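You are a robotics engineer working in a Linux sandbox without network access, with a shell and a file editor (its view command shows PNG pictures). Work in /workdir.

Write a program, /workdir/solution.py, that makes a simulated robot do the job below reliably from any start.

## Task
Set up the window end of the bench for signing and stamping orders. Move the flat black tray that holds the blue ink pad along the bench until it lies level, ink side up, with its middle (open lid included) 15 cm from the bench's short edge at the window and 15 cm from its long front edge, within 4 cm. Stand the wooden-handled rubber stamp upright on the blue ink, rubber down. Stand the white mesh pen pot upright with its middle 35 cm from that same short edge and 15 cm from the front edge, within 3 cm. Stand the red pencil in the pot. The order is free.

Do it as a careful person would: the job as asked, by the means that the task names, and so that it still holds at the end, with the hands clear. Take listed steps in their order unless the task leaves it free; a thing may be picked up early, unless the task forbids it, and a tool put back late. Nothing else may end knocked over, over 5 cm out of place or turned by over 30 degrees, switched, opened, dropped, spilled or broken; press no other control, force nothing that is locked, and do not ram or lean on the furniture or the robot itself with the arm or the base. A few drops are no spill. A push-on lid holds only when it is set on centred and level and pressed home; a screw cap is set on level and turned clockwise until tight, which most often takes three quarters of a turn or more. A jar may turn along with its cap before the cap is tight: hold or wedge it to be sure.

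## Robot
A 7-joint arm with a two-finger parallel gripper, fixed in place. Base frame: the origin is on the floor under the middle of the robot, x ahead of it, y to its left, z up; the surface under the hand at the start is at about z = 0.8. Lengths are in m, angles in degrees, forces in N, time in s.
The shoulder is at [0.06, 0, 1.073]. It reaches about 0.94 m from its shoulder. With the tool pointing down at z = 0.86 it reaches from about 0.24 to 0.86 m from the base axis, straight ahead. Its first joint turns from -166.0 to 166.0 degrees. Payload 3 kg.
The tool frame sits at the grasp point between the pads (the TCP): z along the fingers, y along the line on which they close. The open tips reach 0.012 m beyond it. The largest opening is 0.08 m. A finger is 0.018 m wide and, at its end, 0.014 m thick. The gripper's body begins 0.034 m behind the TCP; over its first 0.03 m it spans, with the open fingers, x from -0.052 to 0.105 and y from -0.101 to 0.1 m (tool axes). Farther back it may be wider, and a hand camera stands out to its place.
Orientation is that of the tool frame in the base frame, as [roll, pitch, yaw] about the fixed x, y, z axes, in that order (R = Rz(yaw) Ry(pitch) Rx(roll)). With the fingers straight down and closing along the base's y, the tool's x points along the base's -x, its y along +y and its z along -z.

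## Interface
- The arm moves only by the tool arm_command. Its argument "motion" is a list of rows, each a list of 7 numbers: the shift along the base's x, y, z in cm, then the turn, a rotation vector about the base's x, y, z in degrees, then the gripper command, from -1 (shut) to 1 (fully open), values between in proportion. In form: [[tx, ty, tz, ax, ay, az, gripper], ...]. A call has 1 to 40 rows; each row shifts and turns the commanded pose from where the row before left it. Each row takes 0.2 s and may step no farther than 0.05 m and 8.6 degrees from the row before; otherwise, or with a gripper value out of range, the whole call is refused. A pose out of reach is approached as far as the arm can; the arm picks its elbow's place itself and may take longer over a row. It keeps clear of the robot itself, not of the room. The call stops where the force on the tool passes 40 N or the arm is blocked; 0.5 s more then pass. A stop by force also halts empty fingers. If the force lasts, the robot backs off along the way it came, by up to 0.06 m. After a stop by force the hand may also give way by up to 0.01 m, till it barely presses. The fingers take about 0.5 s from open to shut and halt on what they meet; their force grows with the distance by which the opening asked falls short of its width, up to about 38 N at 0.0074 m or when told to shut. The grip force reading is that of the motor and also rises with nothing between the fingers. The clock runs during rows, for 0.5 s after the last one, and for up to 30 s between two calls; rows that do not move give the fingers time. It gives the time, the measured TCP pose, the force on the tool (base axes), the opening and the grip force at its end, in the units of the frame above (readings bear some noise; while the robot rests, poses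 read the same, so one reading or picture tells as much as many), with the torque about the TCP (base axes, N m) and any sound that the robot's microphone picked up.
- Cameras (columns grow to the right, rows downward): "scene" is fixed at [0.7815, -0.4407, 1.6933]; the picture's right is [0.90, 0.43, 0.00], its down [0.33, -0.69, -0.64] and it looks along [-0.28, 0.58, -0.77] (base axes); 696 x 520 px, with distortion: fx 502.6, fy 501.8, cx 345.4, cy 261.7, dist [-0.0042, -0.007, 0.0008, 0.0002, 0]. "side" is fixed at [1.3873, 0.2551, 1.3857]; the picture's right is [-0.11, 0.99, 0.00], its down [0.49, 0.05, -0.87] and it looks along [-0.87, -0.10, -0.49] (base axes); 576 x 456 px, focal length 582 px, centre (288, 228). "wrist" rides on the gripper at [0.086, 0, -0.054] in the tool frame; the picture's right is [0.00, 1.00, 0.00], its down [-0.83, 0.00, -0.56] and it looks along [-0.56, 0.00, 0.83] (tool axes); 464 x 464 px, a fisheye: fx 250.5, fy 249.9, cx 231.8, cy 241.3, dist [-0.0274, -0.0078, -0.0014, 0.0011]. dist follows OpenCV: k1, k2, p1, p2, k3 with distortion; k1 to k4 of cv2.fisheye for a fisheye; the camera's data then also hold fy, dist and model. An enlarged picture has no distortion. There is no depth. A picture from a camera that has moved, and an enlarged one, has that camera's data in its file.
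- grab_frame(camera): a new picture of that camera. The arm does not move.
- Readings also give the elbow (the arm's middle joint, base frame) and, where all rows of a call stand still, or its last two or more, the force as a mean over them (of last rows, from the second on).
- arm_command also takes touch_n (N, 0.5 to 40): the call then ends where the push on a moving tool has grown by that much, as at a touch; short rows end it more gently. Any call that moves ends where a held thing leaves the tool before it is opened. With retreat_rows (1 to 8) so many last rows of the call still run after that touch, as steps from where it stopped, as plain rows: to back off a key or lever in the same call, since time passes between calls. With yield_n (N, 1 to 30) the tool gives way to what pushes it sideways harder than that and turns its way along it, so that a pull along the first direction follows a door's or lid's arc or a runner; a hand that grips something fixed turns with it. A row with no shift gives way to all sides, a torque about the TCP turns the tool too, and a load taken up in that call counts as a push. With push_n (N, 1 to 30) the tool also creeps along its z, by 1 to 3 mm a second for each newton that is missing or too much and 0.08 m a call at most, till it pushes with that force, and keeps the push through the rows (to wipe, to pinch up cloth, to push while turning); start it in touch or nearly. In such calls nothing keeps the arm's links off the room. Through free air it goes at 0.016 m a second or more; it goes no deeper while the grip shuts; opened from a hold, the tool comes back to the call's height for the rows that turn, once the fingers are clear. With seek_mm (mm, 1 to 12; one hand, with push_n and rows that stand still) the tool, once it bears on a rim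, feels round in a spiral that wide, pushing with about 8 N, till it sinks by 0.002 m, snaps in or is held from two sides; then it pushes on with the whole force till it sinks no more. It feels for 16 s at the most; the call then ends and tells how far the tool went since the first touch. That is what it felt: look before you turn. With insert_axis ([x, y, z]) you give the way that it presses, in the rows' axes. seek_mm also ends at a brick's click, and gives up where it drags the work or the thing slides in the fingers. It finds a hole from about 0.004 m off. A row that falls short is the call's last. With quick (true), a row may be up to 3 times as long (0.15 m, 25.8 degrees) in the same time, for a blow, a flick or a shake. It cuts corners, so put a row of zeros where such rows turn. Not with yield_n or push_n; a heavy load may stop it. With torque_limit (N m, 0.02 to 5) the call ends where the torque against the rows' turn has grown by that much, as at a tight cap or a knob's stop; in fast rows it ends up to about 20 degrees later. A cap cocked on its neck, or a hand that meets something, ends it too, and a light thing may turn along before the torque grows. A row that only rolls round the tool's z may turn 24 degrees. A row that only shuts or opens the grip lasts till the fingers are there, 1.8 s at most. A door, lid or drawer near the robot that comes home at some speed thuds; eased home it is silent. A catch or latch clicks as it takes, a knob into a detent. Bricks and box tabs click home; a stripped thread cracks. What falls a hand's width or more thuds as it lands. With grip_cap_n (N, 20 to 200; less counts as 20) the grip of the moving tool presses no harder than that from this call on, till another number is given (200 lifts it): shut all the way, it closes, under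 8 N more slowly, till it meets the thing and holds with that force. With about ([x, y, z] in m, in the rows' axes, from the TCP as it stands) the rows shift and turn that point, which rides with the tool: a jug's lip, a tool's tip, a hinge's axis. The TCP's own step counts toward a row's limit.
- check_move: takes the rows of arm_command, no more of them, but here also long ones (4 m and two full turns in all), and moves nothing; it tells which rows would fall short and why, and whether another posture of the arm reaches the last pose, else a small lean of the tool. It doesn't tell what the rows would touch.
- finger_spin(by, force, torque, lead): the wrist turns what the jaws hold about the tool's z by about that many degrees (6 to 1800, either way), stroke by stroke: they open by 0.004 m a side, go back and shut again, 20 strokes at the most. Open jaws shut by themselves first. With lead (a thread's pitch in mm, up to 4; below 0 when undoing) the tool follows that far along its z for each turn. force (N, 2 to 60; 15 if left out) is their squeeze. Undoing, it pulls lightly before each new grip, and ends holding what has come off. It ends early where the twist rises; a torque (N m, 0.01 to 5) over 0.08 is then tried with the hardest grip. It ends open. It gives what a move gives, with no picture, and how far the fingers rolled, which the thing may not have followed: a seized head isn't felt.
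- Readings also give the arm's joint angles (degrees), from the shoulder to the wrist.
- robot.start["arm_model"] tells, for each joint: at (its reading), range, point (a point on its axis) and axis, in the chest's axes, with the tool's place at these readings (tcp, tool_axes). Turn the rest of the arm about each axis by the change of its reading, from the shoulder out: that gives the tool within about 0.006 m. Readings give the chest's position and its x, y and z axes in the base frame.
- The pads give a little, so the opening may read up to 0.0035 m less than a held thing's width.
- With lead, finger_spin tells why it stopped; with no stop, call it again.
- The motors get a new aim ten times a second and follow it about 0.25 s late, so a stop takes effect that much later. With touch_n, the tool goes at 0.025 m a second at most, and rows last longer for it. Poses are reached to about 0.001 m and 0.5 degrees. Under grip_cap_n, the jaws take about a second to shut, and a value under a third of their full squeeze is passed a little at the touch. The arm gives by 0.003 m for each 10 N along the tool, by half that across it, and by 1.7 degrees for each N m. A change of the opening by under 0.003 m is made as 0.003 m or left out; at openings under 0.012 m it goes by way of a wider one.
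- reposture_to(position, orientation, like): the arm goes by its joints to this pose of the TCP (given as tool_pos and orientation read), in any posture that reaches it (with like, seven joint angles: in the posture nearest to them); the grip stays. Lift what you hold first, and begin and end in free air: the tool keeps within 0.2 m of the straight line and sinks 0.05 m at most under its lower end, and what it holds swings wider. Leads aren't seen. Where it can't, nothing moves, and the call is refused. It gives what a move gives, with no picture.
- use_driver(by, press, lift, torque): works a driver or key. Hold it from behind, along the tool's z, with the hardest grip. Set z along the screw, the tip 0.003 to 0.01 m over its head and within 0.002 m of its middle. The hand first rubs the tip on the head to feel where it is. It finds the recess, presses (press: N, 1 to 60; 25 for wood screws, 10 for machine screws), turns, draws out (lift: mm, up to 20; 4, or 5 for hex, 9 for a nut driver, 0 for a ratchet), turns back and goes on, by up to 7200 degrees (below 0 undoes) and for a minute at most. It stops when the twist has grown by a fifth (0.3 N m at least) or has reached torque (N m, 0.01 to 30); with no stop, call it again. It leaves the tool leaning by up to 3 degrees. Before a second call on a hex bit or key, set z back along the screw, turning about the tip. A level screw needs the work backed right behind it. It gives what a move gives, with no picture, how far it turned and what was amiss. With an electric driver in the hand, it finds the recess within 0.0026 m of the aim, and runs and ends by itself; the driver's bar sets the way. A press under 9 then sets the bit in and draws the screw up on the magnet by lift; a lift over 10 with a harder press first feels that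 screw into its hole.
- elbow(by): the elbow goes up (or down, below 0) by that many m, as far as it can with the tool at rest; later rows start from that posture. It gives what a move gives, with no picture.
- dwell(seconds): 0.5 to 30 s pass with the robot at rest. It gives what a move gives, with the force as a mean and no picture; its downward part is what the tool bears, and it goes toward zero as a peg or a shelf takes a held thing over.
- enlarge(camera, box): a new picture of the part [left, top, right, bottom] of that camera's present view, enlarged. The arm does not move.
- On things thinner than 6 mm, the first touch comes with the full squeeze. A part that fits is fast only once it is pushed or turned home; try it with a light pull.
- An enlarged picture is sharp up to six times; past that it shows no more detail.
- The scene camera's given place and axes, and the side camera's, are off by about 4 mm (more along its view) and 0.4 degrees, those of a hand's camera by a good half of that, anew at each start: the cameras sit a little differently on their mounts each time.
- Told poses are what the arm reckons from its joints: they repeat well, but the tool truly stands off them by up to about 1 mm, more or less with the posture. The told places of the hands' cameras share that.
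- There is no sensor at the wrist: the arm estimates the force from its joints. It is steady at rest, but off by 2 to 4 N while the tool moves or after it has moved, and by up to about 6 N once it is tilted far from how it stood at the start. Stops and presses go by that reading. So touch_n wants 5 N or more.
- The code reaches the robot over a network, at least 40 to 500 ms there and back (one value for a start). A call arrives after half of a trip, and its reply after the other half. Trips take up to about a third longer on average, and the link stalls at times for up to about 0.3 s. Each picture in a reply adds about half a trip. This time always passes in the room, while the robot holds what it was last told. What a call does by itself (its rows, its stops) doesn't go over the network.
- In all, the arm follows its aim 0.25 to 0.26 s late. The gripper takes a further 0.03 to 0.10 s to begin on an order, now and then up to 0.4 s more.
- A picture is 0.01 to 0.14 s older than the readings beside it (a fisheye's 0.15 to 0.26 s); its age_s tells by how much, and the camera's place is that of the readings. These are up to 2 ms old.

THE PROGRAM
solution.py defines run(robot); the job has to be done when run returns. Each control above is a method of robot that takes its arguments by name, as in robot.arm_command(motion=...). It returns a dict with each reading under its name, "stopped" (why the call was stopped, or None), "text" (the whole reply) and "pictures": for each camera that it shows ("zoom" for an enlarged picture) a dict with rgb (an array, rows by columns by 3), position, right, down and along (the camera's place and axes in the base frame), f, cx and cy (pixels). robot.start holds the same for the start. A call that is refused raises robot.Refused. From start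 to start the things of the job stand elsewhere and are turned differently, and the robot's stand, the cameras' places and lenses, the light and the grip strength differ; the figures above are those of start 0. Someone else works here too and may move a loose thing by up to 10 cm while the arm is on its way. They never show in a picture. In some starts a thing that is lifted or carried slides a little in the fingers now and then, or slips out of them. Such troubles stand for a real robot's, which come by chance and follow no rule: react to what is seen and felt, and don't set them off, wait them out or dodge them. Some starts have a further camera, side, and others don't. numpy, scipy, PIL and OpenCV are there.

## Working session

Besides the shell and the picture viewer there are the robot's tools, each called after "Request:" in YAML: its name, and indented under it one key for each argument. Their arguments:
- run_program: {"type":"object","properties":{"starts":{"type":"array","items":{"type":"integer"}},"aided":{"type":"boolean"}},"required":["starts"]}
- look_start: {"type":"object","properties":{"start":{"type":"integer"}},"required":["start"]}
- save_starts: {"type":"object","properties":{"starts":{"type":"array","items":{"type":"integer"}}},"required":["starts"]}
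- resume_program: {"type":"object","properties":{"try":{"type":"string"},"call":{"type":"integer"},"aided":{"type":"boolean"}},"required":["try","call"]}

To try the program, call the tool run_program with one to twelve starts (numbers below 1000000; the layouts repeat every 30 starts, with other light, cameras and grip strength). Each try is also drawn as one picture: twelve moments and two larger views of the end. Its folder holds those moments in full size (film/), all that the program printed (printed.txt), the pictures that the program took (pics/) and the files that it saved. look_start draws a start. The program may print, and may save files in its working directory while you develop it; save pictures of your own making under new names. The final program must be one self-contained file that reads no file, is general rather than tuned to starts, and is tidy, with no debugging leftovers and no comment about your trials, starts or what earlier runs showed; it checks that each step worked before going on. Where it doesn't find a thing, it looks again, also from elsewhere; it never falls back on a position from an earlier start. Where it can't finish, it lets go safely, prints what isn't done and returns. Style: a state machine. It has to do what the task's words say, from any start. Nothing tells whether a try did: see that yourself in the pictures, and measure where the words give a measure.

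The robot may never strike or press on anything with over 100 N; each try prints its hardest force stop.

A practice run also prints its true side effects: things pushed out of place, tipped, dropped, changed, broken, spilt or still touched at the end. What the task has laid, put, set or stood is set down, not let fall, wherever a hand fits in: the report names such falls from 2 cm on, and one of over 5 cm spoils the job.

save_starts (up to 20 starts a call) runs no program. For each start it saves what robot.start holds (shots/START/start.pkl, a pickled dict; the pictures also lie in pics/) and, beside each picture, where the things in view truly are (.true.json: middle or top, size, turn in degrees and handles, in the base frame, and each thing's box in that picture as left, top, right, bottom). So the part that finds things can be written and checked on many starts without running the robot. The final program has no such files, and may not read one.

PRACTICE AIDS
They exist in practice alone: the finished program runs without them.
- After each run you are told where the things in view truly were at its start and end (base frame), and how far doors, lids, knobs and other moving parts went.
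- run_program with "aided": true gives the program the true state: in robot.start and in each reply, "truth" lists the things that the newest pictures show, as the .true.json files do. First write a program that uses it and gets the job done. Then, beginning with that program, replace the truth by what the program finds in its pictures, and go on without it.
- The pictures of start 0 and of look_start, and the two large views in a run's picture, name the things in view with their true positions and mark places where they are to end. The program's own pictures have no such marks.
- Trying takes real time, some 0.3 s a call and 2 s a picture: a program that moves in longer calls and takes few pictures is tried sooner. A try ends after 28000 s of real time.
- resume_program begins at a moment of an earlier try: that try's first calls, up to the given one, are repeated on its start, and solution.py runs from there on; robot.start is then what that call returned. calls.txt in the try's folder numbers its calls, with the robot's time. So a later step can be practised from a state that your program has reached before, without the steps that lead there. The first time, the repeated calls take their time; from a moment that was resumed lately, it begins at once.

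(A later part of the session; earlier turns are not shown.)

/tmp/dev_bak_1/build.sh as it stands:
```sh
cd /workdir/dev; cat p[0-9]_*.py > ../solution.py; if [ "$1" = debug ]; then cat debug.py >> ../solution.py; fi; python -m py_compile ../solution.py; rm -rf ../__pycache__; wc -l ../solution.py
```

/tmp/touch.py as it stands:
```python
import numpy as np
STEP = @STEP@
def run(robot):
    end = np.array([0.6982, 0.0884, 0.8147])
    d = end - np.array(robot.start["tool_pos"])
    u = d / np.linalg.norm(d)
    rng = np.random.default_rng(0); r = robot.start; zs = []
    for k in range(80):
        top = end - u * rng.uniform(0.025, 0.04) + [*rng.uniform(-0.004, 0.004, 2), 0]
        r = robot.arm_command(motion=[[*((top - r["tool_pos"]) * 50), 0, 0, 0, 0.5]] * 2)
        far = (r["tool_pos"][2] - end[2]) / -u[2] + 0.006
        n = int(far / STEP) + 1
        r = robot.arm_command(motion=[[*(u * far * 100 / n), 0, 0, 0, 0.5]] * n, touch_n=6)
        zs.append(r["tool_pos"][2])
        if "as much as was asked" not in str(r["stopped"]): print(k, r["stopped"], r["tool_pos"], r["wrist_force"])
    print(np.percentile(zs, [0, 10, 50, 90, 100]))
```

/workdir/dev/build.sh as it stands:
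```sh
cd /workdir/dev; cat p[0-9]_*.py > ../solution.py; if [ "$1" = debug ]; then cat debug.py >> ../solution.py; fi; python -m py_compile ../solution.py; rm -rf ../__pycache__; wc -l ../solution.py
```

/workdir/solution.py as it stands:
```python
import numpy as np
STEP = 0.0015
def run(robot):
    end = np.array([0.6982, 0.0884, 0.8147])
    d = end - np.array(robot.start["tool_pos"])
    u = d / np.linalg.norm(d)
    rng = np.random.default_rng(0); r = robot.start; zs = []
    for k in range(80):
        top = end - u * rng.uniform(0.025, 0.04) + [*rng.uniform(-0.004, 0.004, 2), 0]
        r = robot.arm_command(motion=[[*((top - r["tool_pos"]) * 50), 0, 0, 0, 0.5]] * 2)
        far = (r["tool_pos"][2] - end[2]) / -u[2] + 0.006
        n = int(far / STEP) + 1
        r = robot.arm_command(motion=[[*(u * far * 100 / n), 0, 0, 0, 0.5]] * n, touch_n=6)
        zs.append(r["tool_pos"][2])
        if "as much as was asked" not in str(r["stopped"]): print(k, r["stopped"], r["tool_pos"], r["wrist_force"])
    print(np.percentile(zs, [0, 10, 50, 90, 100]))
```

Request:
resume_program:
  try: "061_start175"
  call: 207

```text
start 175: the program ran to its end; ended at 614 s after 160 calls; force stops 0; side effects: none; picture: runs/071_start175/film.png
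truly, at the start (base frame, m): ink pad middle [0.521, 0.255, 0.808], turned 77.0 degrees; bench left end top [0.396, 0.523, 0.8], turned -45.0 degrees; rubber stamp middle [0.573, 0.42, 0.839], turned -164.0 degrees; ink pad top [0.556, 0.247, 0.814], turned 77.0 degrees; pen pot middle [0.645, 0.094, 0.849], turned -112.0 degrees; pencil middle [0.881, 0.006, 0.804], turned -70.0 degrees
truly, at the end (base frame, m): ink pad middle [0.324, 0.562, 0.808], turned 90.0 degrees; bench left end top [0.396, 0.523, 0.8], turned -45.0 degrees; rubber stamp middle [0.36, 0.565, 0.853], turned -90.0 degrees; ink pad top [0.36, 0.563, 0.814], turned 90.0 degrees; pen pot middle [0.465, 0.419, 0.849], turned -110.0 degrees; pencil middle [0.754, 0.066, 0.804], turned -25.0 degrees; cutting mat middle [0.966, 0.338, 0.801], turned -35.0 degrees
[0.8147  0.8148  0.8149  0.81501 0.8152 ]
```

```bash
cd /workdir && sed 's/@STEP@/0.0015/' /tmp/touch.py > solution.py
```

```text
(no output)
```

Request:
resume_program:
  try: "061_start175"
  call: 207

```text
start 175: the program ran to its end; ended at 798 s after 160 calls; force stops 0; side effects: none; picture: runs/072_start175/film.png
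truly, at the start (base frame, m): ink pad middle [0.521, 0.255, 0.808], turned 77.0 degrees; bench left end top [0.396, 0.523, 0.8], turned -45.0 degrees; rubber stamp middle [0.573, 0.42, 0.839], turned -164.0 degrees; ink pad top [0.556, 0.247, 0.814], turned 77.0 degrees; pen pot middle [0.645, 0.094, 0.849], turned -112.0 degrees; pencil middle [0.881, 0.006, 0.804], turned -70.0 degrees
truly, at the end (base frame, m): ink pad middle [0.324, 0.562, 0.808], turned 90.0 degrees; bench left end top [0.396, 0.523, 0.8], turned -45.0 degrees; rubber stamp middle [0.36, 0.565, 0.853], turned -90.0 degrees; ink pad top [0.36, 0.563, 0.814], turned 90.0 degrees; pen pot middle [0.465, 0.419, 0.849], turned -110.0 degrees; pencil middle [0.754, 0.066, 0.804], turned -25.0 degrees; cutting mat middle [0.966, 0.338, 0.801], turned -35.0 degrees
[0.8146 0.8147 0.8149 0.815  0.8153]
```

```bash
cd /workdir && sh dev/build.sh && cp solution.py dev/final_v5.py && md5sum solution.py && diff dev/final_v4.py solution.py; awk 'length>100' solution.py; cat dev/judge.py | head -60
```

```text
1716 ../solution.py
ce6d60495869a257abfa6c248e614872  solution.py
1345c1345
<         """Goals on free wood near a thing, away from the points to keep clear."""
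---
>         """Goals on free wood near a thing but not as it is, away from the points to keep clear."""
1358,1359c1358,1360
<         return [Goal(shifted(rest, spots[i]), HANDLING[name].lift * UP, cost[i])
<                 for i in np.argsort(cost)[:6] for rest in rests]
---
>         goals = [Goal(shifted(rest, spots[i]), HANDLING[name].lift * UP, cost[i])
>                  for i in np.argsort(cost)[:6] for rest in rests]
>         return [goal for goal in goals if moved(name, here, goal.pose) > 0.015]
1446a1448,1449
>         # Easing a move that could be made as it is must not use up the tries.
>         most = MOST_TRIES // 2 if room >= TIGHT and self.balks <= 2 else MOST_TRIES
1448c1451
<             if first and first.room > best[0] and self.tries[mover] < MOST_TRIES:
---
>             if first and first.room > best[0] and self.tries[mover] < most:
import sys,re,numpy as np
# usage: judge.py file-with-run_program-output
```

Request:
run_program:
  starts: [180,181,182,183,184,185,186,187,188,189]

```text
start 180: the program ran to its end; ended at 240 s after 165 calls; force stops 0; side effects: none; picture: runs/073_start180/film.png
truly, at the start (base frame, m): ink pad middle [0.475, 0.217, 0.808], turned 157.0 degrees; bench left end top [0.29, 0.488, 0.8], turned -45.0 degrees; rubber stamp middle [0.362, 0.327, 0.839], turned 142.0 degrees; ink pad top [0.49, 0.25, 0.814], turned 157.0 degrees; pen pot middle [0.653, 0.19, 0.849], turned -35.0 degrees; pencil middle [0.787, -0.062, 0.804], turned 171.0 degrees
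truly, at the end (base frame, m): ink pad middle [0.22, 0.525, 0.808], turned 150.0 degrees; bench left end top [0.29, 0.488, 0.8], turned -45.0 degrees; rubber stamp middle [0.235, 0.553, 0.853], turned 151.0 degrees; ink pad top [0.237, 0.556, 0.814], turned 150.0 degrees; pen pot middle [0.361, 0.39, 0.849], turned -34.0 degrees; pencil middle [0.346, 0.397, 0.876], turned 148.0 degrees; measuring jug middle [0.403, 0.757, 0.872], turned 155.0 degrees; wooden clapper middle [0.552, 0.721, 0.822], turned 48.0 degrees
truly, parts that move: water mist bottle trigger turns from 0 (shut) to 20 (open) degrees: -0 at the start, -0 to -0 on the way, -0 at the end
Done.

start 181: the program ran to its end; ended at 300 s after 192 calls; force stops 0; side effects: none; picture: runs/073_start181/film.png
truly, at the start (base frame, m): ink pad middle [0.521, 0.266, 0.808], turned 23.0 degrees; bench left end top [0.29, 0.559, 0.8], turned -45.0 degrees; rubber stamp middle [0.371, 0.356, 0.839], turned -13.0 degrees; ink pad top [0.535, 0.233, 0.814], turned 23.0 degrees; pen pot middle [0.597, 0.095, 0.849], turned -77.0 degrees; pencil middle [0.727, -0.057, 0.804], turned 150.0 degrees
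truly, at the end (base frame, m): ink pad middle [0.22, 0.6, 0.808], turned 45.0 degrees; bench left end top [0.29, 0.559, 0.8], turned -45.0 degrees; rubber stamp middle [0.249, 0.576, 0.853], turned 43.0 degrees; ink pad top [0.245, 0.574, 0.814], turned 45.0 degrees; pen pot middle [0.361, 0.459, 0.849], turned -75.0 degrees; pencil middle [0.348, 0.467, 0.876], turned 145.0 degrees; measuring jug middle [0.403, 0.827, 0.872], turned 155.0 degrees; wooden clapper middle [0.552, 0.792, 0.822], turned 48.0 degrees
truly, parts that move: water mist bottle trigger turns from 0 (shut) to 20 (open) degrees: -0 at the start, -0 to -0 on the way, -0 at the end; spray button slides from 0 (shut) to 5 (open) mm: -0 at the start, -0 to -0 on the way, -0 at the end; steam burst button slides from 0 (shut) to 5 (open) mm: -0 at the start, -0 to -0 on the way, -0 at the end
grasp (pencil): stopped in row 2: the held thing left the tool; the commanded pose is now the measured one
Done.

start 182: the program ran to its end; ended at 281 s after 197 calls; force stops 0; side effects: none; picture: runs/073_start182/film.png
truly, at the start (base frame, m): ink pad middle [0.521, 0.376, 0.808], turned -51.0 degrees; bench left end top [0.325, 0.594, 0.8], turned -45.0 degrees; rubber stamp middle [0.363, 0.412, 0.839], turned -119.0 degrees; ink pad top [0.493, 0.353, 0.814], turned -51.0 degrees; pen pot middle [0.589, 0.195, 0.849], turned 156.0 degrees; pencil middle [0.911, 0.077, 0.804], turned -121.0 degrees
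truly, at the end (base frame, m): ink pad middle [0.256, 0.633, 0.808], turned -75.0 degrees; bench left end top [0.325, 0.594, 0.8], turned -45.0 degrees; rubber stamp middle [0.223, 0.625, 0.853], turned -75.0 degrees; ink pad top [0.221, 0.623, 0.814], turned -75.0 degrees; pen pot middle [0.397, 0.492, 0.849], turned 156.0 degrees; pencil middle [0.387, 0.504, 0.874], turned -54.0 degrees; measuring jug middle [0.438, 0.863, 0.872], turned 155.0 degrees; wooden clapper middle [0.587, 0.828, 0.822], turned 48.0 degrees
truly, parts that move: water mist bottle trigger turns from 0 (shut) to 20 (open) degrees: -0 at the start, -0 to -0 on the way, -0 at the end
carry (pencil): stopped in row 8: the held thing left the tool; the commanded pose is now the measured one
Done.

start 183: the program ran to its end; ended at 316 s after 203 calls; force stops 0; side effects: none; picture: runs/073_start183/film.png
truly, at the start (base frame, m): ink pad middle [0.503, 0.188, 0.808], turned -139.0 degrees; bench left end top [0.325, 0.523, 0.8], turned -45.0 degrees; rubber stamp middle [0.462, 0.33, 0.839], turned 57.0 degrees; ink pad top [0.479, 0.215, 0.814], turned -139.0 degrees; pen pot middle [0.754, -0.028, 0.849], turned 141.0 degrees; pencil middle [0.901, -0.052, 0.804], turned 126.0 degrees
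truly, at the end (base frame, m): ink pad middle [0.255, 0.566, 0.808], turned -90.0 degrees; bench left end top [0.325, 0.523, 0.8], turned -45.0 degrees; rubber stamp middle [0.221, 0.567, 0.853], turned 86.0 degrees; ink pad top [0.219, 0.566, 0.814], turned -90.0 degrees; pen pot middle [0.394, 0.422, 0.849], turned 140.0 degrees; pencil middle [0.39, 0.439, 0.876], turned 117.0 degrees; measuring jug middle [0.438, 0.792, 0.872], turned 155.0 degrees; wooden clapper middle [0.587, 0.757, 0.822], turned 48.0 degrees
truly, parts that move: water mist bottle trigger turns from 0 (shut) to 20 (open) degrees: -0 at the start, -0 to -0 on the way, -0 at the end
Done.

start 184: the program ran to its end; ended at 342 s after 206 calls; force stops 0; side effects: none; picture: runs/073_start184/film.png
truly, at the start (base frame, m): ink pad middle [0.62, -0.248, 0.808], turned 166.0 degrees; bench left end top [0.6, 0.14, 0.8], turned -90.0 degrees; rubber stamp middle [0.805, 0.014, 0.839], turned -73.0 degrees; ink pad top [0.629, -0.213, 0.814], turned 166.0 degrees; pen pot middle [0.5, -0.564, 0.849], turned -27.0 degrees; pencil middle [0.54, -0.451, 0.804], turned -158.0 degrees
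truly, at the end (base frame, m): ink pad middle [0.578, 0.218, 0.808], turned -150.0 degrees; bench left end top [0.6, 0.14, 0.8], turned -90.0 degrees; rubber stamp middle [0.561, 0.252, 0.853], turned 30.0 degrees; ink pad top [0.56, 0.249, 0.814], turned -150.0 degrees; pen pot middle [0.578, 0.021, 0.849], turned -30.0 degrees; pencil middle [0.578, 0.037, 0.875], turned -99.0 degrees; measuring jug middle [0.87, 0.25, 0.872], turned 110.0 degrees; wooden clapper middle [0.95, 0.12, 0.822], turned 3.0 degrees
truly, parts that move: water mist bottle trigger turns from 0 (shut) to 20 (open) degrees: -0 at the start, -0 to -0 on the way, -0 at the end
Done.

start 185: the program ran to its end; ended at 243 s after 184 calls; force stops 0; side effects: none; picture: runs/073_start185/film.png
truly, at the start (base frame, m): ink pad middle [0.594, 0.205, 0.808], turned 135.0 degrees; bench left end top [0.361, 0.488, 0.8], turned -45.0 degrees; rubber stamp middle [0.457, 0.489, 0.839], turned -71.0 degrees; ink pad top [0.62, 0.231, 0.814], turned 135.0 degrees; pen pot middle [0.674, 0.101, 0.849], turned 40.0 degrees; pencil middle [0.74, 0.008, 0.804], turned -154.0 degrees
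truly, at the end (base frame, m): ink pad middle [0.287, 0.53, 0.808], turned 135.0 degrees; bench left end top [0.361, 0.488, 0.8], turned -45.0 degrees; rubber stamp middle [0.308, 0.557, 0.853], turned -44.0 degrees; ink pad top [0.312, 0.556, 0.814], turned 135.0 degrees; pen pot middle [0.424, 0.388, 0.849], turned 38.0 degrees; pencil middle [0.413, 0.399, 0.875], turned -57.0 degrees; measuring jug middle [0.474, 0.757, 0.872], turned 155.0 degrees; wooden clapper middle [0.622, 0.721, 0.822], turned 48.0 degrees
truly, parts that move: water mist bottle trigger turns from 0 (shut) to 20 (open) degrees: -0 at the start, -0 to -0 on the way, -0 at the end
approach (tray): it has moved
Done.

start 186: the program ran to its end; ended at 262 s after 183 calls; force stops 0; side effects: none; picture: runs/073_start186/film.png
truly, at the start (base frame, m): ink pad middle [0.503, 0.274, 0.808], turned 4.0 degrees; bench left end top [0.361, 0.488, 0.8], turned -45.0 degrees; rubber stamp middle [0.395, 0.467, 0.839], turned 41.0 degrees; ink pad top [0.506, 0.238, 0.814], turned 4.0 degrees; pen pot middle [0.689, 0.161, 0.849], turned 30.0 degrees; pencil middle [0.684, 0.01, 0.804], turned 122.0 degrees
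truly, at the end (base frame, m): ink pad middle [0.286, 0.532, 0.808], turned 0.0 degrees; bench left end top [0.361, 0.488, 0.8], turned -45.0 degrees; rubber stamp middle [0.281, 0.494, 0.853], turned 2.0 degrees; ink pad top [0.286, 0.496, 0.814], turned 0.0 degrees; pen pot middle [0.43, 0.387, 0.849], turned 32.0 degrees; pencil middle [0.421, 0.4, 0.875], turned 123.0 degrees; measuring jug middle [0.474, 0.757, 0.872], turned 155.0 degrees; wooden clapper middle [0.622, 0.721, 0.822], turned 48.0 degrees
truly, parts that move: water mist bottle trigger turns from 0 (shut) to 20 (open) degrees: -0 at the start, -0 to -0 on the way, -0 at the end
approach (pot): it has moved
Done.

start 187: the program ran to its end; ended at 330 s after 249 calls; force stops 0; side effects: none; picture: runs/073_start187/film.png
truly, at the start (base frame, m): ink pad middle [0.544, 0.305, 0.808], turned -22.0 degrees; bench left end top [0.36, 0.559, 0.8], turned -45.0 degrees; rubber stamp middle [0.542, 0.513, 0.839], turned -3.0 degrees; ink pad top [0.531, 0.272, 0.814], turned -22.0 degrees; pen pot middle [0.648, 0.17, 0.849], turned -51.0 degrees; pencil middle [0.82, 0.048, 0.804], turned 67.0 degrees
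truly, at the end (base frame, m): ink pad middle [0.292, 0.599, 0.808], turned -75.0 degrees; bench left end top [0.36, 0.559, 0.8], turned -45.0 degrees; rubber stamp middle [0.26, 0.59, 0.853], turned 105.0 degrees; ink pad top [0.257, 0.59, 0.814], turned -75.0 degrees; pen pot middle [0.437, 0.453, 0.849], turned -58.0 degrees; pencil middle [0.428, 0.466, 0.875], turned 123.0 degrees; measuring jug middle [0.473, 0.828, 0.872], turned 155.0 degrees; wooden clapper middle [0.622, 0.792, 0.822], turned 48.0 degrees
truly, parts that move: water mist bottle trigger turns from 0 (shut) to 20 (open) degrees: -0 at the start, -0 to -0 on the way, -0 at the end
approach (pot): it has moved
Done.

start 188: the program ran to its end; ended at 379 s after 217 calls; force stops 0; side effects: none; picture: runs/073_start188/film.png
truly, at the start (base frame, m): ink pad middle [0.439, 0.27, 0.808], turned 131.0 degrees; bench left end top [0.29, 0.559, 0.8], turned -45.0 degrees; rubber stamp middle [0.634, 0.306, 0.839], turned -169.0 degrees; ink pad top [0.466, 0.293, 0.814], turned 131.0 degrees; pen pot middle [0.801, 0.077, 0.849], turned 130.0 degrees; pencil middle [0.865, -0.008, 0.804], turned -127.0 degrees
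truly, at the end (base frame, m): ink pad middle [0.225, 0.597, 0.808], turned 135.0 degrees; bench left end top [0.29, 0.559, 0.8], turned -45.0 degrees; rubber stamp middle [0.252, 0.622, 0.853], turned -45.0 degrees; ink pad top [0.25, 0.623, 0.814], turned 135.0 degrees; pen pot middle [0.358, 0.455, 0.849], turned 124.0 degrees; pencil middle [0.369, 0.443, 0.876], turned -39.0 degrees; measuring jug middle [0.403, 0.827, 0.872], turned 155.0 degrees; wooden clapper middle [0.552, 0.792, 0.822], turned 48.0 degrees
truly, parts that move: water mist bottle trigger turns from 0 (shut) to 20 (open) degrees: -0 at the start, -0 to -0 on the way, -0 at the end
carry (stamp): stopped in row 4: the held thing left the tool; the commanded pose is now the measured one
approach (pot): it has moved
Done.

start 189: the program ran to its end; ended at 335 s after 195 calls; force stops 0; side effects: none; picture: runs/073_start189/film.png
truly, at the start (base frame, m): ink pad middle [0.531, 0.204, 0.808], turned -67.0 degrees; bench left end top [0.36, 0.488, 0.8], turned -45.0 degrees; rubber stamp middle [0.462, 0.528, 0.839], turned -43.0 degrees; ink pad top [0.498, 0.19, 0.814], turned -67.0 degrees; pen pot middle [0.66, 0.081, 0.849], turned -56.0 degrees; pencil middle [0.723, -0.016, 0.804], turned -150.0 degrees
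truly, at the end (base frame, m): ink pad middle [0.298, 0.53, 0.808], turned 60.0 degrees; bench left end top [0.36, 0.488, 0.8], turned -45.0 degrees; rubber stamp middle [0.331, 0.51, 0.853], turned -119.0 degrees; ink pad top [0.329, 0.512, 0.814], turned 60.0 degrees; pen pot middle [0.436, 0.389, 0.849], turned -47.0 degrees; pencil middle [0.431, 0.403, 0.875], turned -59.0 degrees; measuring jug middle [0.473, 0.757, 0.872], turned 155.0 degrees; wooden clapper middle [0.622, 0.721, 0.822], turned 48.0 degrees
truly, parts that move: water mist bottle trigger turns from 0 (shut) to 20 (open) degrees: -0 at the start, -0 to -0 on the way, -0 at the end
approach (tray): it has moved
Done.
```

Request:
run_program:
  starts: [190,191,192,193,194,195,196,197,198,199]

```text
start 190: the program ran to its end; ended at 296 s after 200 calls; force stops 0; side effects: none; picture: runs/074_start190/film.png
truly, at the start (base frame, m): ink pad middle [0.466, 0.187, 0.808], turned 80.0 degrees; bench left end top [0.29, 0.488, 0.8], turned -45.0 degrees; rubber stamp middle [0.496, 0.429, 0.839], turned 2.0 degrees; ink pad top [0.502, 0.181, 0.814], turned 80.0 degrees; pen pot middle [0.743, 0.088, 0.849], turned 137.0 degrees; pencil middle [0.69, -0.045, 0.804], turned -101.0 degrees
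truly, at the end (base frame, m): ink pad middle [0.225, 0.525, 0.808], turned 45.0 degrees; bench left end top [0.29, 0.488, 0.8], turned -45.0 degrees; rubber stamp middle [0.249, 0.505, 0.853], turned -136.0 degrees; ink pad top [0.251, 0.5, 0.814], turned 45.0 degrees; pen pot middle [0.372, 0.382, 0.849], turned 174.0 degrees; pencil middle [0.367, 0.397, 0.875], turned -67.0 degrees; measuring jug middle [0.403, 0.757, 0.872], turned 155.0 degrees; wooden clapper middle [0.552, 0.721, 0.822], turned 48.0 degrees
truly, parts that move: water mist bottle trigger turns from 0 (shut) to 20 (open) degrees: -0 at the start, -0 to -0 on the way, -0 at the end
carry (pot): it has slid in the fingers
Done.

start 191: the program ran to its end; ended at 280 s after 173 calls; force stops 0; side effects: none; picture: runs/074_start191/film.png
truly, at the start (base frame, m): ink pad middle [0.625, 0.15, 0.808], turned 58.0 degrees; bench left end top [0.361, 0.559, 0.8], turned -45.0 degrees; rubber stamp middle [0.468, 0.247, 0.839], turned -120.0 degrees; ink pad top [0.655, 0.132, 0.814], turned 58.0 degrees; pen pot middle [0.765, 0.006, 0.849], turned -149.0 degrees; pencil middle [0.873, 0.059, 0.804], turned 143.0 degrees
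truly, at the end (base frame, m): ink pad middle [0.298, 0.597, 0.808], turned 90.0 degrees; bench left end top [0.361, 0.559, 0.8], turned -45.0 degrees; rubber stamp middle [0.336, 0.598, 0.853], turned -94.0 degrees; ink pad top [0.334, 0.597, 0.814], turned 90.0 degrees; pen pot middle [0.439, 0.455, 0.849], turned -135.0 degrees; pencil middle [0.431, 0.469, 0.876], turned 119.0 degrees; measuring jug middle [0.474, 0.827, 0.872], turned 155.0 degrees; wooden clapper middle [0.622, 0.792, 0.822], turned 48.0 degrees
truly, parts that move: water mist bottle trigger turns from 0 (shut) to 20 (open) degrees: -0 at the start, -0 to -0 on the way, -0 at the end
Done.

start 192: the program ran to its end; ended at 244 s after 168 calls; force stops 0; side effects: none; picture: runs/074_start192/film.png
truly, at the start (base frame, m): ink pad middle [0.571, 0.297, 0.808], turned 55.0 degrees; bench left end top [0.36, 0.488, 0.8], turned -45.0 degrees; rubber stamp middle [0.44, 0.26, 0.839], turned -90.0 degrees; ink pad top [0.601, 0.276, 0.814], turned 55.0 degrees; pen pot middle [0.655, 0.047, 0.849], turned 6.0 degrees; pencil middle [0.804, -0.01, 0.804], turned 94.0 degrees
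truly, at the end (base frame, m): ink pad middle [0.295, 0.533, 0.808], turned 60.0 degrees; bench left end top [0.36, 0.488, 0.8], turned -45.0 degrees; rubber stamp middle [0.329, 0.514, 0.853], turned -126.0 degrees; ink pad top [0.326, 0.515, 0.814], turned 60.0 degrees; pen pot middle [0.436, 0.391, 0.849], turned 0.0 degrees; pencil middle [0.427, 0.404, 0.876], turned 126.0 degrees; measuring jug middle [0.473, 0.757, 0.872], turned 155.0 degrees; wooden clapper middle [0.622, 0.721, 0.822], turned 48.0 degrees
truly, parts that move: water mist bottle trigger turns from 0 (shut) to 20 (open) degrees: -0 at the start, -0 to -0 on the way, -0 at the end
Done.

start 193: the program ran to its end; ended at 273 s after 190 calls; force stops 0; side effects: none; picture: runs/074_start193/film.png
truly, at the start (base frame, m): ink pad middle [0.501, 0.275, 0.808], turned 154.0 degrees; bench left end top [0.325, 0.594, 0.8], turned -45.0 degrees; rubber stamp middle [0.46, 0.438, 0.839], turned 174.0 degrees; ink pad top [0.517, 0.308, 0.814], turned 154.0 degrees; pen pot middle [0.702, 0.292, 0.849], turned 132.0 degrees; pencil middle [0.943, 0.013, 0.804], turned 76.0 degrees
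truly, at the end (base frame, m): ink pad middle [0.268, 0.635, 0.808], turned 150.0 degrees; bench left end top [0.325, 0.594, 0.8], turned -45.0 degrees; rubber stamp middle [0.286, 0.668, 0.853], turned 150.0 degrees; ink pad top [0.286, 0.666, 0.814], turned 150.0 degrees; pen pot middle [0.408, 0.488, 0.849], turned 127.0 degrees; pencil middle [0.419, 0.478, 0.875], turned 141.0 degrees; measuring jug middle [0.438, 0.863, 0.872], turned 155.0 degrees; wooden clapper middle [0.587, 0.827, 0.822], turned 48.0 degrees
truly, parts that move: water mist bottle trigger turns from 0 (shut) to 20 (open) degrees: -0 at the start, -0 to -0 on the way, -0 at the end
Done.

start 194: the program ran to its end; ended at 390 s after 221 calls; force stops 0; side effects: none; picture: runs/074_start194/film.png
truly, at the start (base frame, m): ink pad middle [0.518, 0.18, 0.808], turned 21.0 degrees; bench left end top [0.325, 0.523, 0.8], turned -45.0 degrees; rubber stamp middle [0.525, 0.457, 0.839], turned 146.0 degrees; ink pad top [0.532, 0.147, 0.814], turned 21.0 degrees; pen pot middle [0.758, 0.047, 0.849], turned -22.0 degrees; pencil middle [0.792, -0.055, 0.804], turned -152.0 degrees
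truly, at the end (base frame, m): ink pad middle [0.257, 0.563, 0.808], turned -75.0 degrees; bench left end top [0.325, 0.523, 0.8], turned -45.0 degrees; rubber stamp middle [0.22, 0.553, 0.853], turned -74.0 degrees; ink pad top [0.222, 0.554, 0.814], turned -75.0 degrees; pen pot middle [0.394, 0.42, 0.849], turned -24.0 degrees; pencil middle [0.385, 0.432, 0.875], turned -40.0 degrees; measuring jug middle [0.438, 0.792, 0.872], turned 155.0 degrees; wooden clapper middle [0.587, 0.757, 0.822], turned 48.0 degrees
truly, parts that move: water mist bottle trigger turns from 0 (shut) to 20 (open) degrees: -0 at the start, -0 to -0 on the way, -0 at the end
approach (tray): it has moved
Done.

start 195: the program ran to its end; ended at 369 s after 210 calls; force stops 0; side effects: none; picture: runs/074_start195/film.png
truly, at the start (base frame, m): ink pad middle [0.586, 0.174, 0.808], turned -45.0 degrees; bench left end top [0.361, 0.559, 0.8], turned -45.0 degrees; rubber stamp middle [0.511, 0.409, 0.839], turned -104.0 degrees; ink pad top [0.561, 0.149, 0.814], turned -45.0 degrees; pen pot middle [0.866, 0.016, 0.849], turned 47.0 degrees; pencil middle [0.817, -0.047, 0.804], turned -33.0 degrees
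truly, at the end (base frame, m): ink pad middle [0.292, 0.6, 0.808], turned -45.0 degrees; bench left end top [0.361, 0.559, 0.8], turned -45.0 degrees; rubber stamp middle [0.267, 0.575, 0.853], turned -45.0 degrees; ink pad top [0.267, 0.574, 0.814], turned -45.0 degrees; pen pot middle [0.431, 0.458, 0.849], turned 48.0 degrees; pencil middle [0.422, 0.469, 0.875], turned -45.0 degrees; measuring jug middle [0.474, 0.827, 0.872], turned 155.0 degrees; wooden clapper middle [0.622, 0.792, 0.822], turned 48.0 degrees
truly, parts that move: water mist bottle trigger turns from 0 (shut) to 20 (open) degrees: -0 at the start, -0 to -0 on the way, -0 at the end
Done.

start 196: the program ran to its end; ended at 291 s after 196 calls; force stops 0; side effects: none; picture: runs/074_start196/film.png
truly, at the start (base frame, m): ink pad middle [0.585, 0.235, 0.808], turned -36.0 degrees; bench left end top [0.325, 0.523, 0.8], turned -45.0 degrees; rubber stamp middle [0.456, 0.544, 0.839], turned -78.0 degrees; ink pad top [0.564, 0.205, 0.814], turned -36.0 degrees; pen pot middle [0.665, 0.124, 0.849], turned 34.0 degrees; pencil middle [0.777, 0.006, 0.804], turned -36.0 degrees
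truly, at the end (base frame, m): ink pad middle [0.26, 0.561, 0.808], turned 75.0 degrees; bench left end top [0.325, 0.523, 0.8], turned -45.0 degrees; rubber stamp middle [0.298, 0.551, 0.853], turned -106.0 degrees; ink pad top [0.295, 0.551, 0.814], turned 75.0 degrees; pen pot middle [0.402, 0.417, 0.849], turned 33.0 degrees; pencil middle [0.39, 0.427, 0.875], turned -38.0 degrees; measuring jug middle [0.438, 0.792, 0.872], turned 155.0 degrees; wooden clapper middle [0.587, 0.757, 0.822], turned 48.0 degrees
truly, parts that move: water mist bottle trigger turns from 0 (shut) to 20 (open) degrees: -0 at the start, -0 to -0 on the way, -0 at the end
carry (pencil): stopped in row 7: the held thing left the tool; the commanded pose is now the measured one
Done.

start 197: the program ran to its end; ended at 401 s after 247 calls; force stops 0; side effects: none; picture: runs/074_start197/film.png
truly, at the start (base frame, m): ink pad middle [0.616, 0.076, 0.808], turned -53.0 degrees; bench left end top [0.325, 0.523, 0.8], turned -45.0 degrees; rubber stamp middle [0.51, 0.175, 0.839], turned 89.0 degrees; ink pad top [0.587, 0.054, 0.814], turned -53.0 degrees; pen pot middle [0.707, 0.184, 0.849], turned -45.0 degrees; pencil middle [0.914, 0.042, 0.804], turned -50.0 degrees
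truly, at the end (base frame, m): ink pad middle [0.257, 0.563, 0.808], turned -60.0 degrees; bench left end top [0.325, 0.523, 0.8], turned -45.0 degrees; rubber stamp middle [0.226, 0.543, 0.853], turned 120.0 degrees; ink pad top [0.226, 0.545, 0.814], turned -60.0 degrees; pen pot middle [0.401, 0.422, 0.849], turned -50.0 degrees; pencil middle [0.386, 0.423, 0.875], turned -15.0 degrees; measuring jug middle [0.438, 0.792, 0.872], turned 155.0 degrees; wooden clapper middle [0.587, 0.757, 0.822], turned 48.0 degrees
truly, parts that move: water mist bottle trigger turns from 0 (shut) to 20 (open) degrees: -0 at the start, -0 to -0 on the way, -0 at the end
Done.

start 198: the program ran to its end; ended at 260 s after 186 calls; force stops 0; side effects: none; picture: runs/074_start198/film.png
truly, at the start (base frame, m): ink pad middle [0.45, 0.296, 0.808], turned -3.0 degrees; bench left end top [0.29, 0.559, 0.8], turned -45.0 degrees; rubber stamp middle [0.494, 0.544, 0.839], turned 139.0 degrees; ink pad top [0.449, 0.26, 0.814], turned -3.0 degrees; pen pot middle [0.588, 0.184, 0.849], turned 78.0 degrees; pencil middle [0.689, 0.057, 0.804], turned 98.0 degrees
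truly, at the end (base frame, m): ink pad middle [0.22, 0.6, 0.808], turned -30.0 degrees; bench left end top [0.29, 0.559, 0.8], turned -45.0 degrees; rubber stamp middle [0.204, 0.567, 0.853], turned -30.0 degrees; ink pad top [0.202, 0.569, 0.814], turned -30.0 degrees; pen pot middle [0.36, 0.455, 0.849], turned 78.0 degrees; pencil middle [0.35, 0.468, 0.876], turned 122.0 degrees; measuring jug middle [0.403, 0.827, 0.872], turned 155.0 degrees; wooden clapper middle [0.552, 0.792, 0.822], turned 48.0 degrees
truly, parts that move: water mist bottle trigger turns from 0 (shut) to 20 (open) degrees: -0 at the start, -0 to -0 on the way, -0 at the end; spray button slides from 0 (shut) to 5 (open) mm: -0 at the start, -0 to -0 on the way, -0 at the end; steam burst button slides from 0 (shut) to 5 (open) mm: -0 at the start, -0 to -0 on the way, -0 at the end
approach (pencil): it has moved
Done.

start 199: the program ran to its end; ended at 252 s after 180 calls; force stops 0; side effects: none; picture: runs/074_start199/film.png
truly, at the start (base frame, m): ink pad middle [0.493, 0.278, 0.808], turned -125.0 degrees; bench left end top [0.29, 0.488, 0.8], turned -45.0 degrees; rubber stamp middle [0.429, 0.446, 0.839], turned -58.0 degrees; ink pad top [0.463, 0.299, 0.814], turned -125.0 degrees; pen pot middle [0.634, -0.021, 0.849], turned 124.0 degrees; pencil middle [0.838, -0.125, 0.804], turned 139.0 degrees
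truly, at the end (base frame, m): ink pad middle [0.223, 0.528, 0.808], turned -90.0 degrees; bench left end top [0.29, 0.488, 0.8], turned -45.0 degrees; rubber stamp middle [0.186, 0.527, 0.853], turned 90.0 degrees; ink pad top [0.187, 0.528, 0.814], turned -90.0 degrees; pen pot middle [0.366, 0.387, 0.849], turned 122.0 degrees; pencil middle [0.351, 0.394, 0.876], turned 146.0 degrees; measuring jug middle [0.403, 0.757, 0.872], turned 155.0 degrees; wooden clapper middle [0.552, 0.721, 0.822], turned 48.0 degrees
truly, parts that move: water mist bottle trigger turns from 0 (shut) to 20 (open) degrees: -0 at the start, -0 to -0 on the way, -0 at the end; spray button slides from 0 (shut) to 5 (open) mm: -0 at the start, -0 to -0 on the way, -0 at the end; steam burst button slides from 0 (shut) to 5 (open) mm: -0 at the start, -0 to -0 on the way, -0 at the end
Done.
```

Request:
run_program:
  starts: [200,201,202,203,204,205,206,207,208,209]

```text
start 200: the program ran to its end; ended at 297 s after 206 calls; force stops 0; side effects: none; picture: runs/075_start200/film.png
truly, at the start (base frame, m): ink pad middle [0.523, 0.115, 0.808], turned 46.0 degrees; bench left end top [0.29, 0.488, 0.8], turned -45.0 degrees; rubber stamp middle [0.37, 0.277, 0.839], turned 138.0 degrees; ink pad top [0.549, 0.09, 0.814], turned 46.0 degrees; pen pot middle [0.788, -0.014, 0.849], turned 46.0 degrees; pencil middle [0.672, 0.155, 0.804], turned 157.0 degrees
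truly, at the end (base frame, m): ink pad middle [0.221, 0.529, 0.808], turned 60.0 degrees; bench left end top [0.29, 0.488, 0.8], turned -45.0 degrees; rubber stamp middle [0.251, 0.513, 0.853], turned -120.0 degrees; ink pad top [0.252, 0.511, 0.814], turned 60.0 degrees; pen pot middle [0.362, 0.388, 0.849], turned 49.0 degrees; pencil middle [0.349, 0.398, 0.875], turned 139.0 degrees; measuring jug middle [0.403, 0.757, 0.872], turned 155.0 degrees; wooden clapper middle [0.551, 0.721, 0.822], turned 48.0 degrees
truly, parts that move: water mist bottle trigger turns from 0 (shut) to 20 (open) degrees: -0 at the start, -0 to -0 on the way, -0 at the end; spray button slides from 0 (shut) to 5 (open) mm: -0 at the start, -0 to -0 on the way, -0 at the end; steam burst button slides from 0 (shut) to 5 (open) mm: -0 at the start, -0 to -0 on the way, -0 at the end; steam slider slides from 0 (shut) to 12 (open) mm: 0 at the start, 0 to 0 on the way, 0 at the end
Done.

start 201: the program ran to its end; ended at 284 s after 210 calls; force stops 0; side effects: none; picture: runs/075_start201/film.png
truly, at the start (base frame, m): ink pad middle [0.43, 0.198, 0.808], turned -69.0 degrees; bench left end top [0.29, 0.488, 0.8], turned -45.0 degrees; rubber stamp middle [0.478, 0.481, 0.839], turned -85.0 degrees; ink pad top [0.396, 0.185, 0.814], turned -69.0 degrees; pen pot middle [0.573, 0.044, 0.849], turned -49.0 degrees; pencil middle [0.735, 0.016, 0.804], turned 23.0 degrees; measuring jug middle [0.403, 0.757, 0.872], turned 155.0 degrees
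truly, at the end (base frame, m): ink pad middle [0.219, 0.529, 0.808], turned 45.0 degrees; bench left end top [0.29, 0.488, 0.8], turned -45.0 degrees; rubber stamp middle [0.242, 0.504, 0.853], turned 47.0 degrees; ink pad top [0.244, 0.503, 0.814], turned 45.0 degrees; pen pot middle [0.361, 0.387, 0.849], turned -49.0 degrees; pencil middle [0.346, 0.392, 0.876], turned 163.0 degrees; measuring jug middle [0.403, 0.757, 0.872], turned 155.0 degrees; wooden clapper middle [0.552, 0.721, 0.822], turned 48.0 degrees
truly, parts that move: water mist bottle trigger turns from 0 (shut) to 20 (open) degrees: -0 at the start, -0 to -0 on the way, -0 at the end
carry (pencil): stopped in row 7: the held thing left the tool; the commanded pose is now the measured one
Done.

start 202: the program ran to its end; ended at 297 s after 219 calls; force stops 0; side effects: none; picture: runs/075_start202/film.png
truly, at the start (base frame, m): ink pad middle [0.509, 0.297, 0.808], turned -45.0 degrees; bench left end top [0.29, 0.559, 0.8], turned -45.0 degrees; rubber stamp middle [0.26, 0.475, 0.839], turned -79.0 degrees; ink pad top [0.483, 0.271, 0.814], turned -45.0 degrees; pen pot middle [0.623, 0.062, 0.849], turned -175.0 degrees; pencil middle [0.867, -0.003, 0.804], turned 131.0 degrees
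truly, at the end (base frame, m): ink pad middle [0.222, 0.598, 0.808], turned -45.0 degrees; bench left end top [0.29, 0.559, 0.8], turned -45.0 degrees; rubber stamp middle [0.195, 0.575, 0.853], turned -45.0 degrees; ink pad top [0.196, 0.573, 0.814], turned -45.0 degrees; pen pot middle [0.365, 0.456, 0.849], turned -174.0 degrees; pencil middle [0.351, 0.464, 0.876], turned 142.0 degrees; measuring jug middle [0.403, 0.827, 0.872], turned 155.0 degrees; wooden clapper middle [0.552, 0.792, 0.822], turned 48.0 degrees
truly, parts that move: water mist bottle trigger turns from 0 (shut) to 20 (open) degrees: -0 at the start, -0 to -0 on the way, -0 at the end; spray button slides from 0 (shut) to 5 (open) mm: -0 at the start, -0 to -0 on the way, -0 at the end; steam burst button slides from 0 (shut) to 5 (open) mm: -0 at the start, -0 to -0 on the way, -0 at the end
approach (pot): it has moved
Done.

start 203: the program ran to its end; ended at 307 s after 208 calls; force stops 0; side effects: none; picture: runs/075_start203/film.png
truly, at the start (base frame, m): ink pad middle [0.509, 0.205, 0.808], turned 125.0 degrees; bench left end top [0.325, 0.523, 0.8], turned -45.0 degrees; rubber stamp middle [0.658, 0.308, 0.839], turned 132.0 degrees; ink pad top [0.539, 0.226, 0.814], turned 125.0 degrees; pen pot middle [0.658, 0.032, 0.849], turned -45.0 degrees; pencil middle [0.798, -0.048, 0.804], turned -60.0 degrees
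truly, at the end (base frame, m): ink pad middle [0.25, 0.563, 0.808], turned 120.0 degrees; bench left end top [0.325, 0.523, 0.8], turned -45.0 degrees; rubber stamp middle [0.282, 0.58, 0.853], turned 119.0 degrees; ink pad top [0.282, 0.581, 0.814], turned 120.0 degrees; pen pot middle [0.392, 0.423, 0.849], turned -45.0 degrees; pencil middle [0.384, 0.436, 0.875], turned -60.0 degrees; measuring jug middle [0.438, 0.792, 0.872], turned 155.0 degrees; wooden clapper middle [0.587, 0.757, 0.822], turned 48.0 degrees
truly, parts that move: water mist bottle trigger turns from 0 (shut) to 20 (open) degrees: -0 at the start, -0 to -0 on the way, -0 at the end
carry (pencil): stopped in row 7: the held thing left the tool; the commanded pose is now the measured one
Done.

start 204: the program ran to its end; ended at 255 s after 174 calls; force stops 0; side effects: none; picture: runs/075_start204/film.png
truly, at the start (base frame, m): ink pad middle [0.579, 0.227, 0.808], turned 127.0 degrees; bench left end top [0.361, 0.559, 0.8], turned -45.0 degrees; rubber stamp middle [0.428, 0.569, 0.839], turned 11.0 degrees; ink pad top [0.608, 0.249, 0.814], turned 127.0 degrees; pen pot middle [0.724, 0.041, 0.849], turned -66.0 degrees; pencil middle [0.916, -0.034, 0.804], turned 33.0 degrees
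truly, at the end (base frame, m): ink pad middle [0.293, 0.6, 0.808], turned 105.0 degrees; bench left end top [0.361, 0.559, 0.8], turned -45.0 degrees; rubber stamp middle [0.328, 0.609, 0.853], turned -73.0 degrees; ink pad top [0.328, 0.61, 0.814], turned 105.0 degrees; pen pot middle [0.431, 0.457, 0.849], turned -60.0 degrees; pencil middle [0.442, 0.448, 0.875], turned 140.0 degrees; measuring jug middle [0.474, 0.827, 0.872], turned 155.0 degrees; wooden clapper middle [0.622, 0.792, 0.822], turned 48.0 degrees
truly, parts that move: water mist bottle trigger turns from 0 (shut) to 20 (open) degrees: -0 at the start, -0 to -0 on the way, -0 at the end
Done.

start 205: the program ran to its end; ended at 301 s after 192 calls; force stops 0; side effects: none; picture: runs/075_start205/film.png
truly, at the start (base frame, m): ink pad middle [0.521, 0.255, 0.808], turned 77.0 degrees; bench left end top [0.396, 0.523, 0.8], turned -45.0 degrees; rubber stamp middle [0.573, 0.42, 0.839], turned -164.0 degrees; ink pad top [0.556, 0.246, 0.814], turned 77.0 degrees; pen pot middle [0.645, 0.093, 0.849], turned -112.0 degrees; pencil middle [0.881, 0.006, 0.804], turned -70.0 degrees
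truly, at the end (base frame, m): ink pad middle [0.327, 0.563, 0.808], turned 75.0 degrees; bench left end top [0.396, 0.523, 0.8], turned -45.0 degrees; rubber stamp middle [0.365, 0.557, 0.853], turned -105.0 degrees; ink pad top [0.362, 0.554, 0.814], turned 75.0 degrees; pen pot middle [0.47, 0.42, 0.849], turned -113.0 degrees; pencil middle [0.46, 0.432, 0.875], turned -57.0 degrees; measuring jug middle [0.509, 0.792, 0.872], turned 155.0 degrees; wooden clapper middle [0.658, 0.757, 0.822], turned 48.0 degrees
truly, parts that move: water mist bottle trigger turns from 0 (shut) to 20 (open) degrees: -0 at the start, -0 to -0 on the way, -0 at the end
carry (pencil): stopped in row 8: the held thing left the tool; the commanded pose is now the measured one
Done.

start 206: the program ran to its end; ended at 290 s after 171 calls; force stops 0; side effects: none; picture: runs/075_start206/film.png
truly, at the start (base frame, m): ink pad middle [0.49, 0.236, 0.808], turned 71.0 degrees; bench left end top [0.36, 0.488, 0.8], turned -45.0 degrees; rubber stamp middle [0.466, 0.438, 0.839], turned 165.0 degrees; ink pad top [0.524, 0.224, 0.814], turned 71.0 degrees; pen pot middle [0.672, 0.101, 0.849], turned -7.0 degrees; pencil middle [0.861, -0.179, 0.804], turned 180.0 degrees
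truly, at the end (base frame, m): ink pad middle [0.293, 0.526, 0.808], turned 75.0 degrees; bench left end top [0.36, 0.488, 0.8], turned -45.0 degrees; rubber stamp middle [0.327, 0.519, 0.853], turned -104.0 degrees; ink pad top [0.328, 0.517, 0.814], turned 75.0 degrees; pen pot middle [0.434, 0.382, 0.849], turned -10.0 degrees; pencil middle [0.446, 0.372, 0.876], turned -40.0 degrees; measuring jug middle [0.473, 0.757, 0.872], turned 155.0 degrees; wooden clapper middle [0.622, 0.721, 0.822], turned 48.0 degrees
truly, parts that move: water mist bottle trigger turns from 0 (shut) to 20 (open) degrees: -0 at the start, -0 to -0 on the way, -0 at the end
Done.

start 207: the program ran to its end; ended at 346 s after 224 calls; force stops 0; side effects: none; picture: runs/075_start207/film.png
truly, at the start (base frame, m): ink pad middle [0.439, 0.286, 0.808], turned 72.0 degrees; bench left end top [0.29, 0.559, 0.8], turned -45.0 degrees; rubber stamp middle [0.466, 0.661, 0.839], turned 122.0 degrees; ink pad top [0.473, 0.275, 0.814], turned 72.0 degrees; pen pot middle [0.649, 0.034, 0.849], turned 154.0 degrees; pencil middle [0.81, -0.065, 0.804], turned 156.0 degrees
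truly, at the end (base frame, m): ink pad middle [0.223, 0.599, 0.808], turned 75.0 degrees; bench left end top [0.29, 0.559, 0.8], turned -45.0 degrees; rubber stamp middle [0.258, 0.587, 0.853], turned 76.0 degrees; ink pad top [0.258, 0.589, 0.814], turned 75.0 degrees; pen pot middle [0.365, 0.457, 0.849], turned 147.0 degrees; pencil middle [0.359, 0.472, 0.876], turned 118.0 degrees; measuring jug middle [0.403, 0.827, 0.872], turned 155.0 degrees; wooden clapper middle [0.551, 0.792, 0.822], turned 48.0 degrees
truly, parts that move: water mist bottle trigger turns from 0 (shut) to 20 (open) degrees: -0 at the start, -0 to -0 on the way, -0 at the end
carry (pot): it has slid in the fingers
carry (pencil): stopped in row 11: the held thing left the tool; the commanded pose is now the measured one
Done.

start 208: the program ran to its end; ended at 253 s after 189 calls; force stops 0; side effects: none; picture: runs/075_start208/film.png
truly, at the start (base frame, m): ink pad middle [0.487, 0.166, 0.808], turned 52.0 degrees; bench left end top [0.255, 0.523, 0.8], turned -45.0 degrees; rubber stamp middle [0.338, 0.611, 0.839], turned -173.0 degrees; ink pad top [0.516, 0.144, 0.814], turned 52.0 degrees; pen pot middle [0.636, 0.184, 0.849], turned -45.0 degrees; pencil middle [0.709, 0.049, 0.804], turned -11.0 degrees; measuring jug middle [0.368, 0.792, 0.872], turned 155.0 degrees
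truly, at the end (base frame, m): ink pad middle [0.18, 0.561, 0.808], turned 75.0 degrees; bench left end top [0.255, 0.523, 0.8], turned -45.0 degrees; rubber stamp middle [0.211, 0.549, 0.853], turned -105.0 degrees; ink pad top [0.215, 0.552, 0.814], turned 75.0 degrees; pen pot middle [0.321, 0.419, 0.849], turned -47.0 degrees; pencil middle [0.311, 0.432, 0.875], turned -43.0 degrees; measuring jug middle [0.368, 0.792, 0.872], turned 155.0 degrees; wooden clapper middle [0.516, 0.757, 0.822], turned 48.0 degrees
truly, parts that move: water mist bottle trigger turns from 0 (shut) to 20 (open) degrees: -0 at the start, -0 to -0 on the way, -0 at the end
approach (pot): it has moved
Done.

start 209: the program ran to its end; ended at 334 s after 249 calls; force stops 0; side effects: none; picture: runs/075_start209/film.png
truly, at the start (base frame, m): ink pad middle [0.537, 0.29, 0.808], turned 41.0 degrees; bench left end top [0.255, 0.523, 0.8], turned -45.0 degrees; rubber stamp middle [0.374, 0.387, 0.839], turned 155.0 degrees; ink pad top [0.56, 0.263, 0.814], turned 41.0 degrees; pen pot middle [0.808, 0.033, 0.849], turned 9.0 degrees; pencil middle [0.686, 0.055, 0.804], turned -120.0 degrees
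truly, at the end (base frame, m): ink pad middle [0.186, 0.564, 0.808], turned 90.0 degrees; bench left end top [0.255, 0.523, 0.8], turned -45.0 degrees; rubber stamp middle [0.223, 0.561, 0.853], turned -91.0 degrees; ink pad top [0.222, 0.564, 0.814], turned 90.0 degrees; pen pot middle [0.326, 0.422, 0.849], turned 3.0 degrees; pencil middle [0.309, 0.421, 0.876], turned 28.0 degrees; measuring jug middle [0.368, 0.792, 0.872], turned 155.0 degrees; wooden clapper middle [0.516, 0.757, 0.822], turned 48.0 degrees
truly, parts that move: water mist bottle trigger turns from 0 (shut) to 20 (open) degrees: -0 at the start, -0 to -0 on the way, -0 at the end
approach (pencil): it has moved
Done.
```

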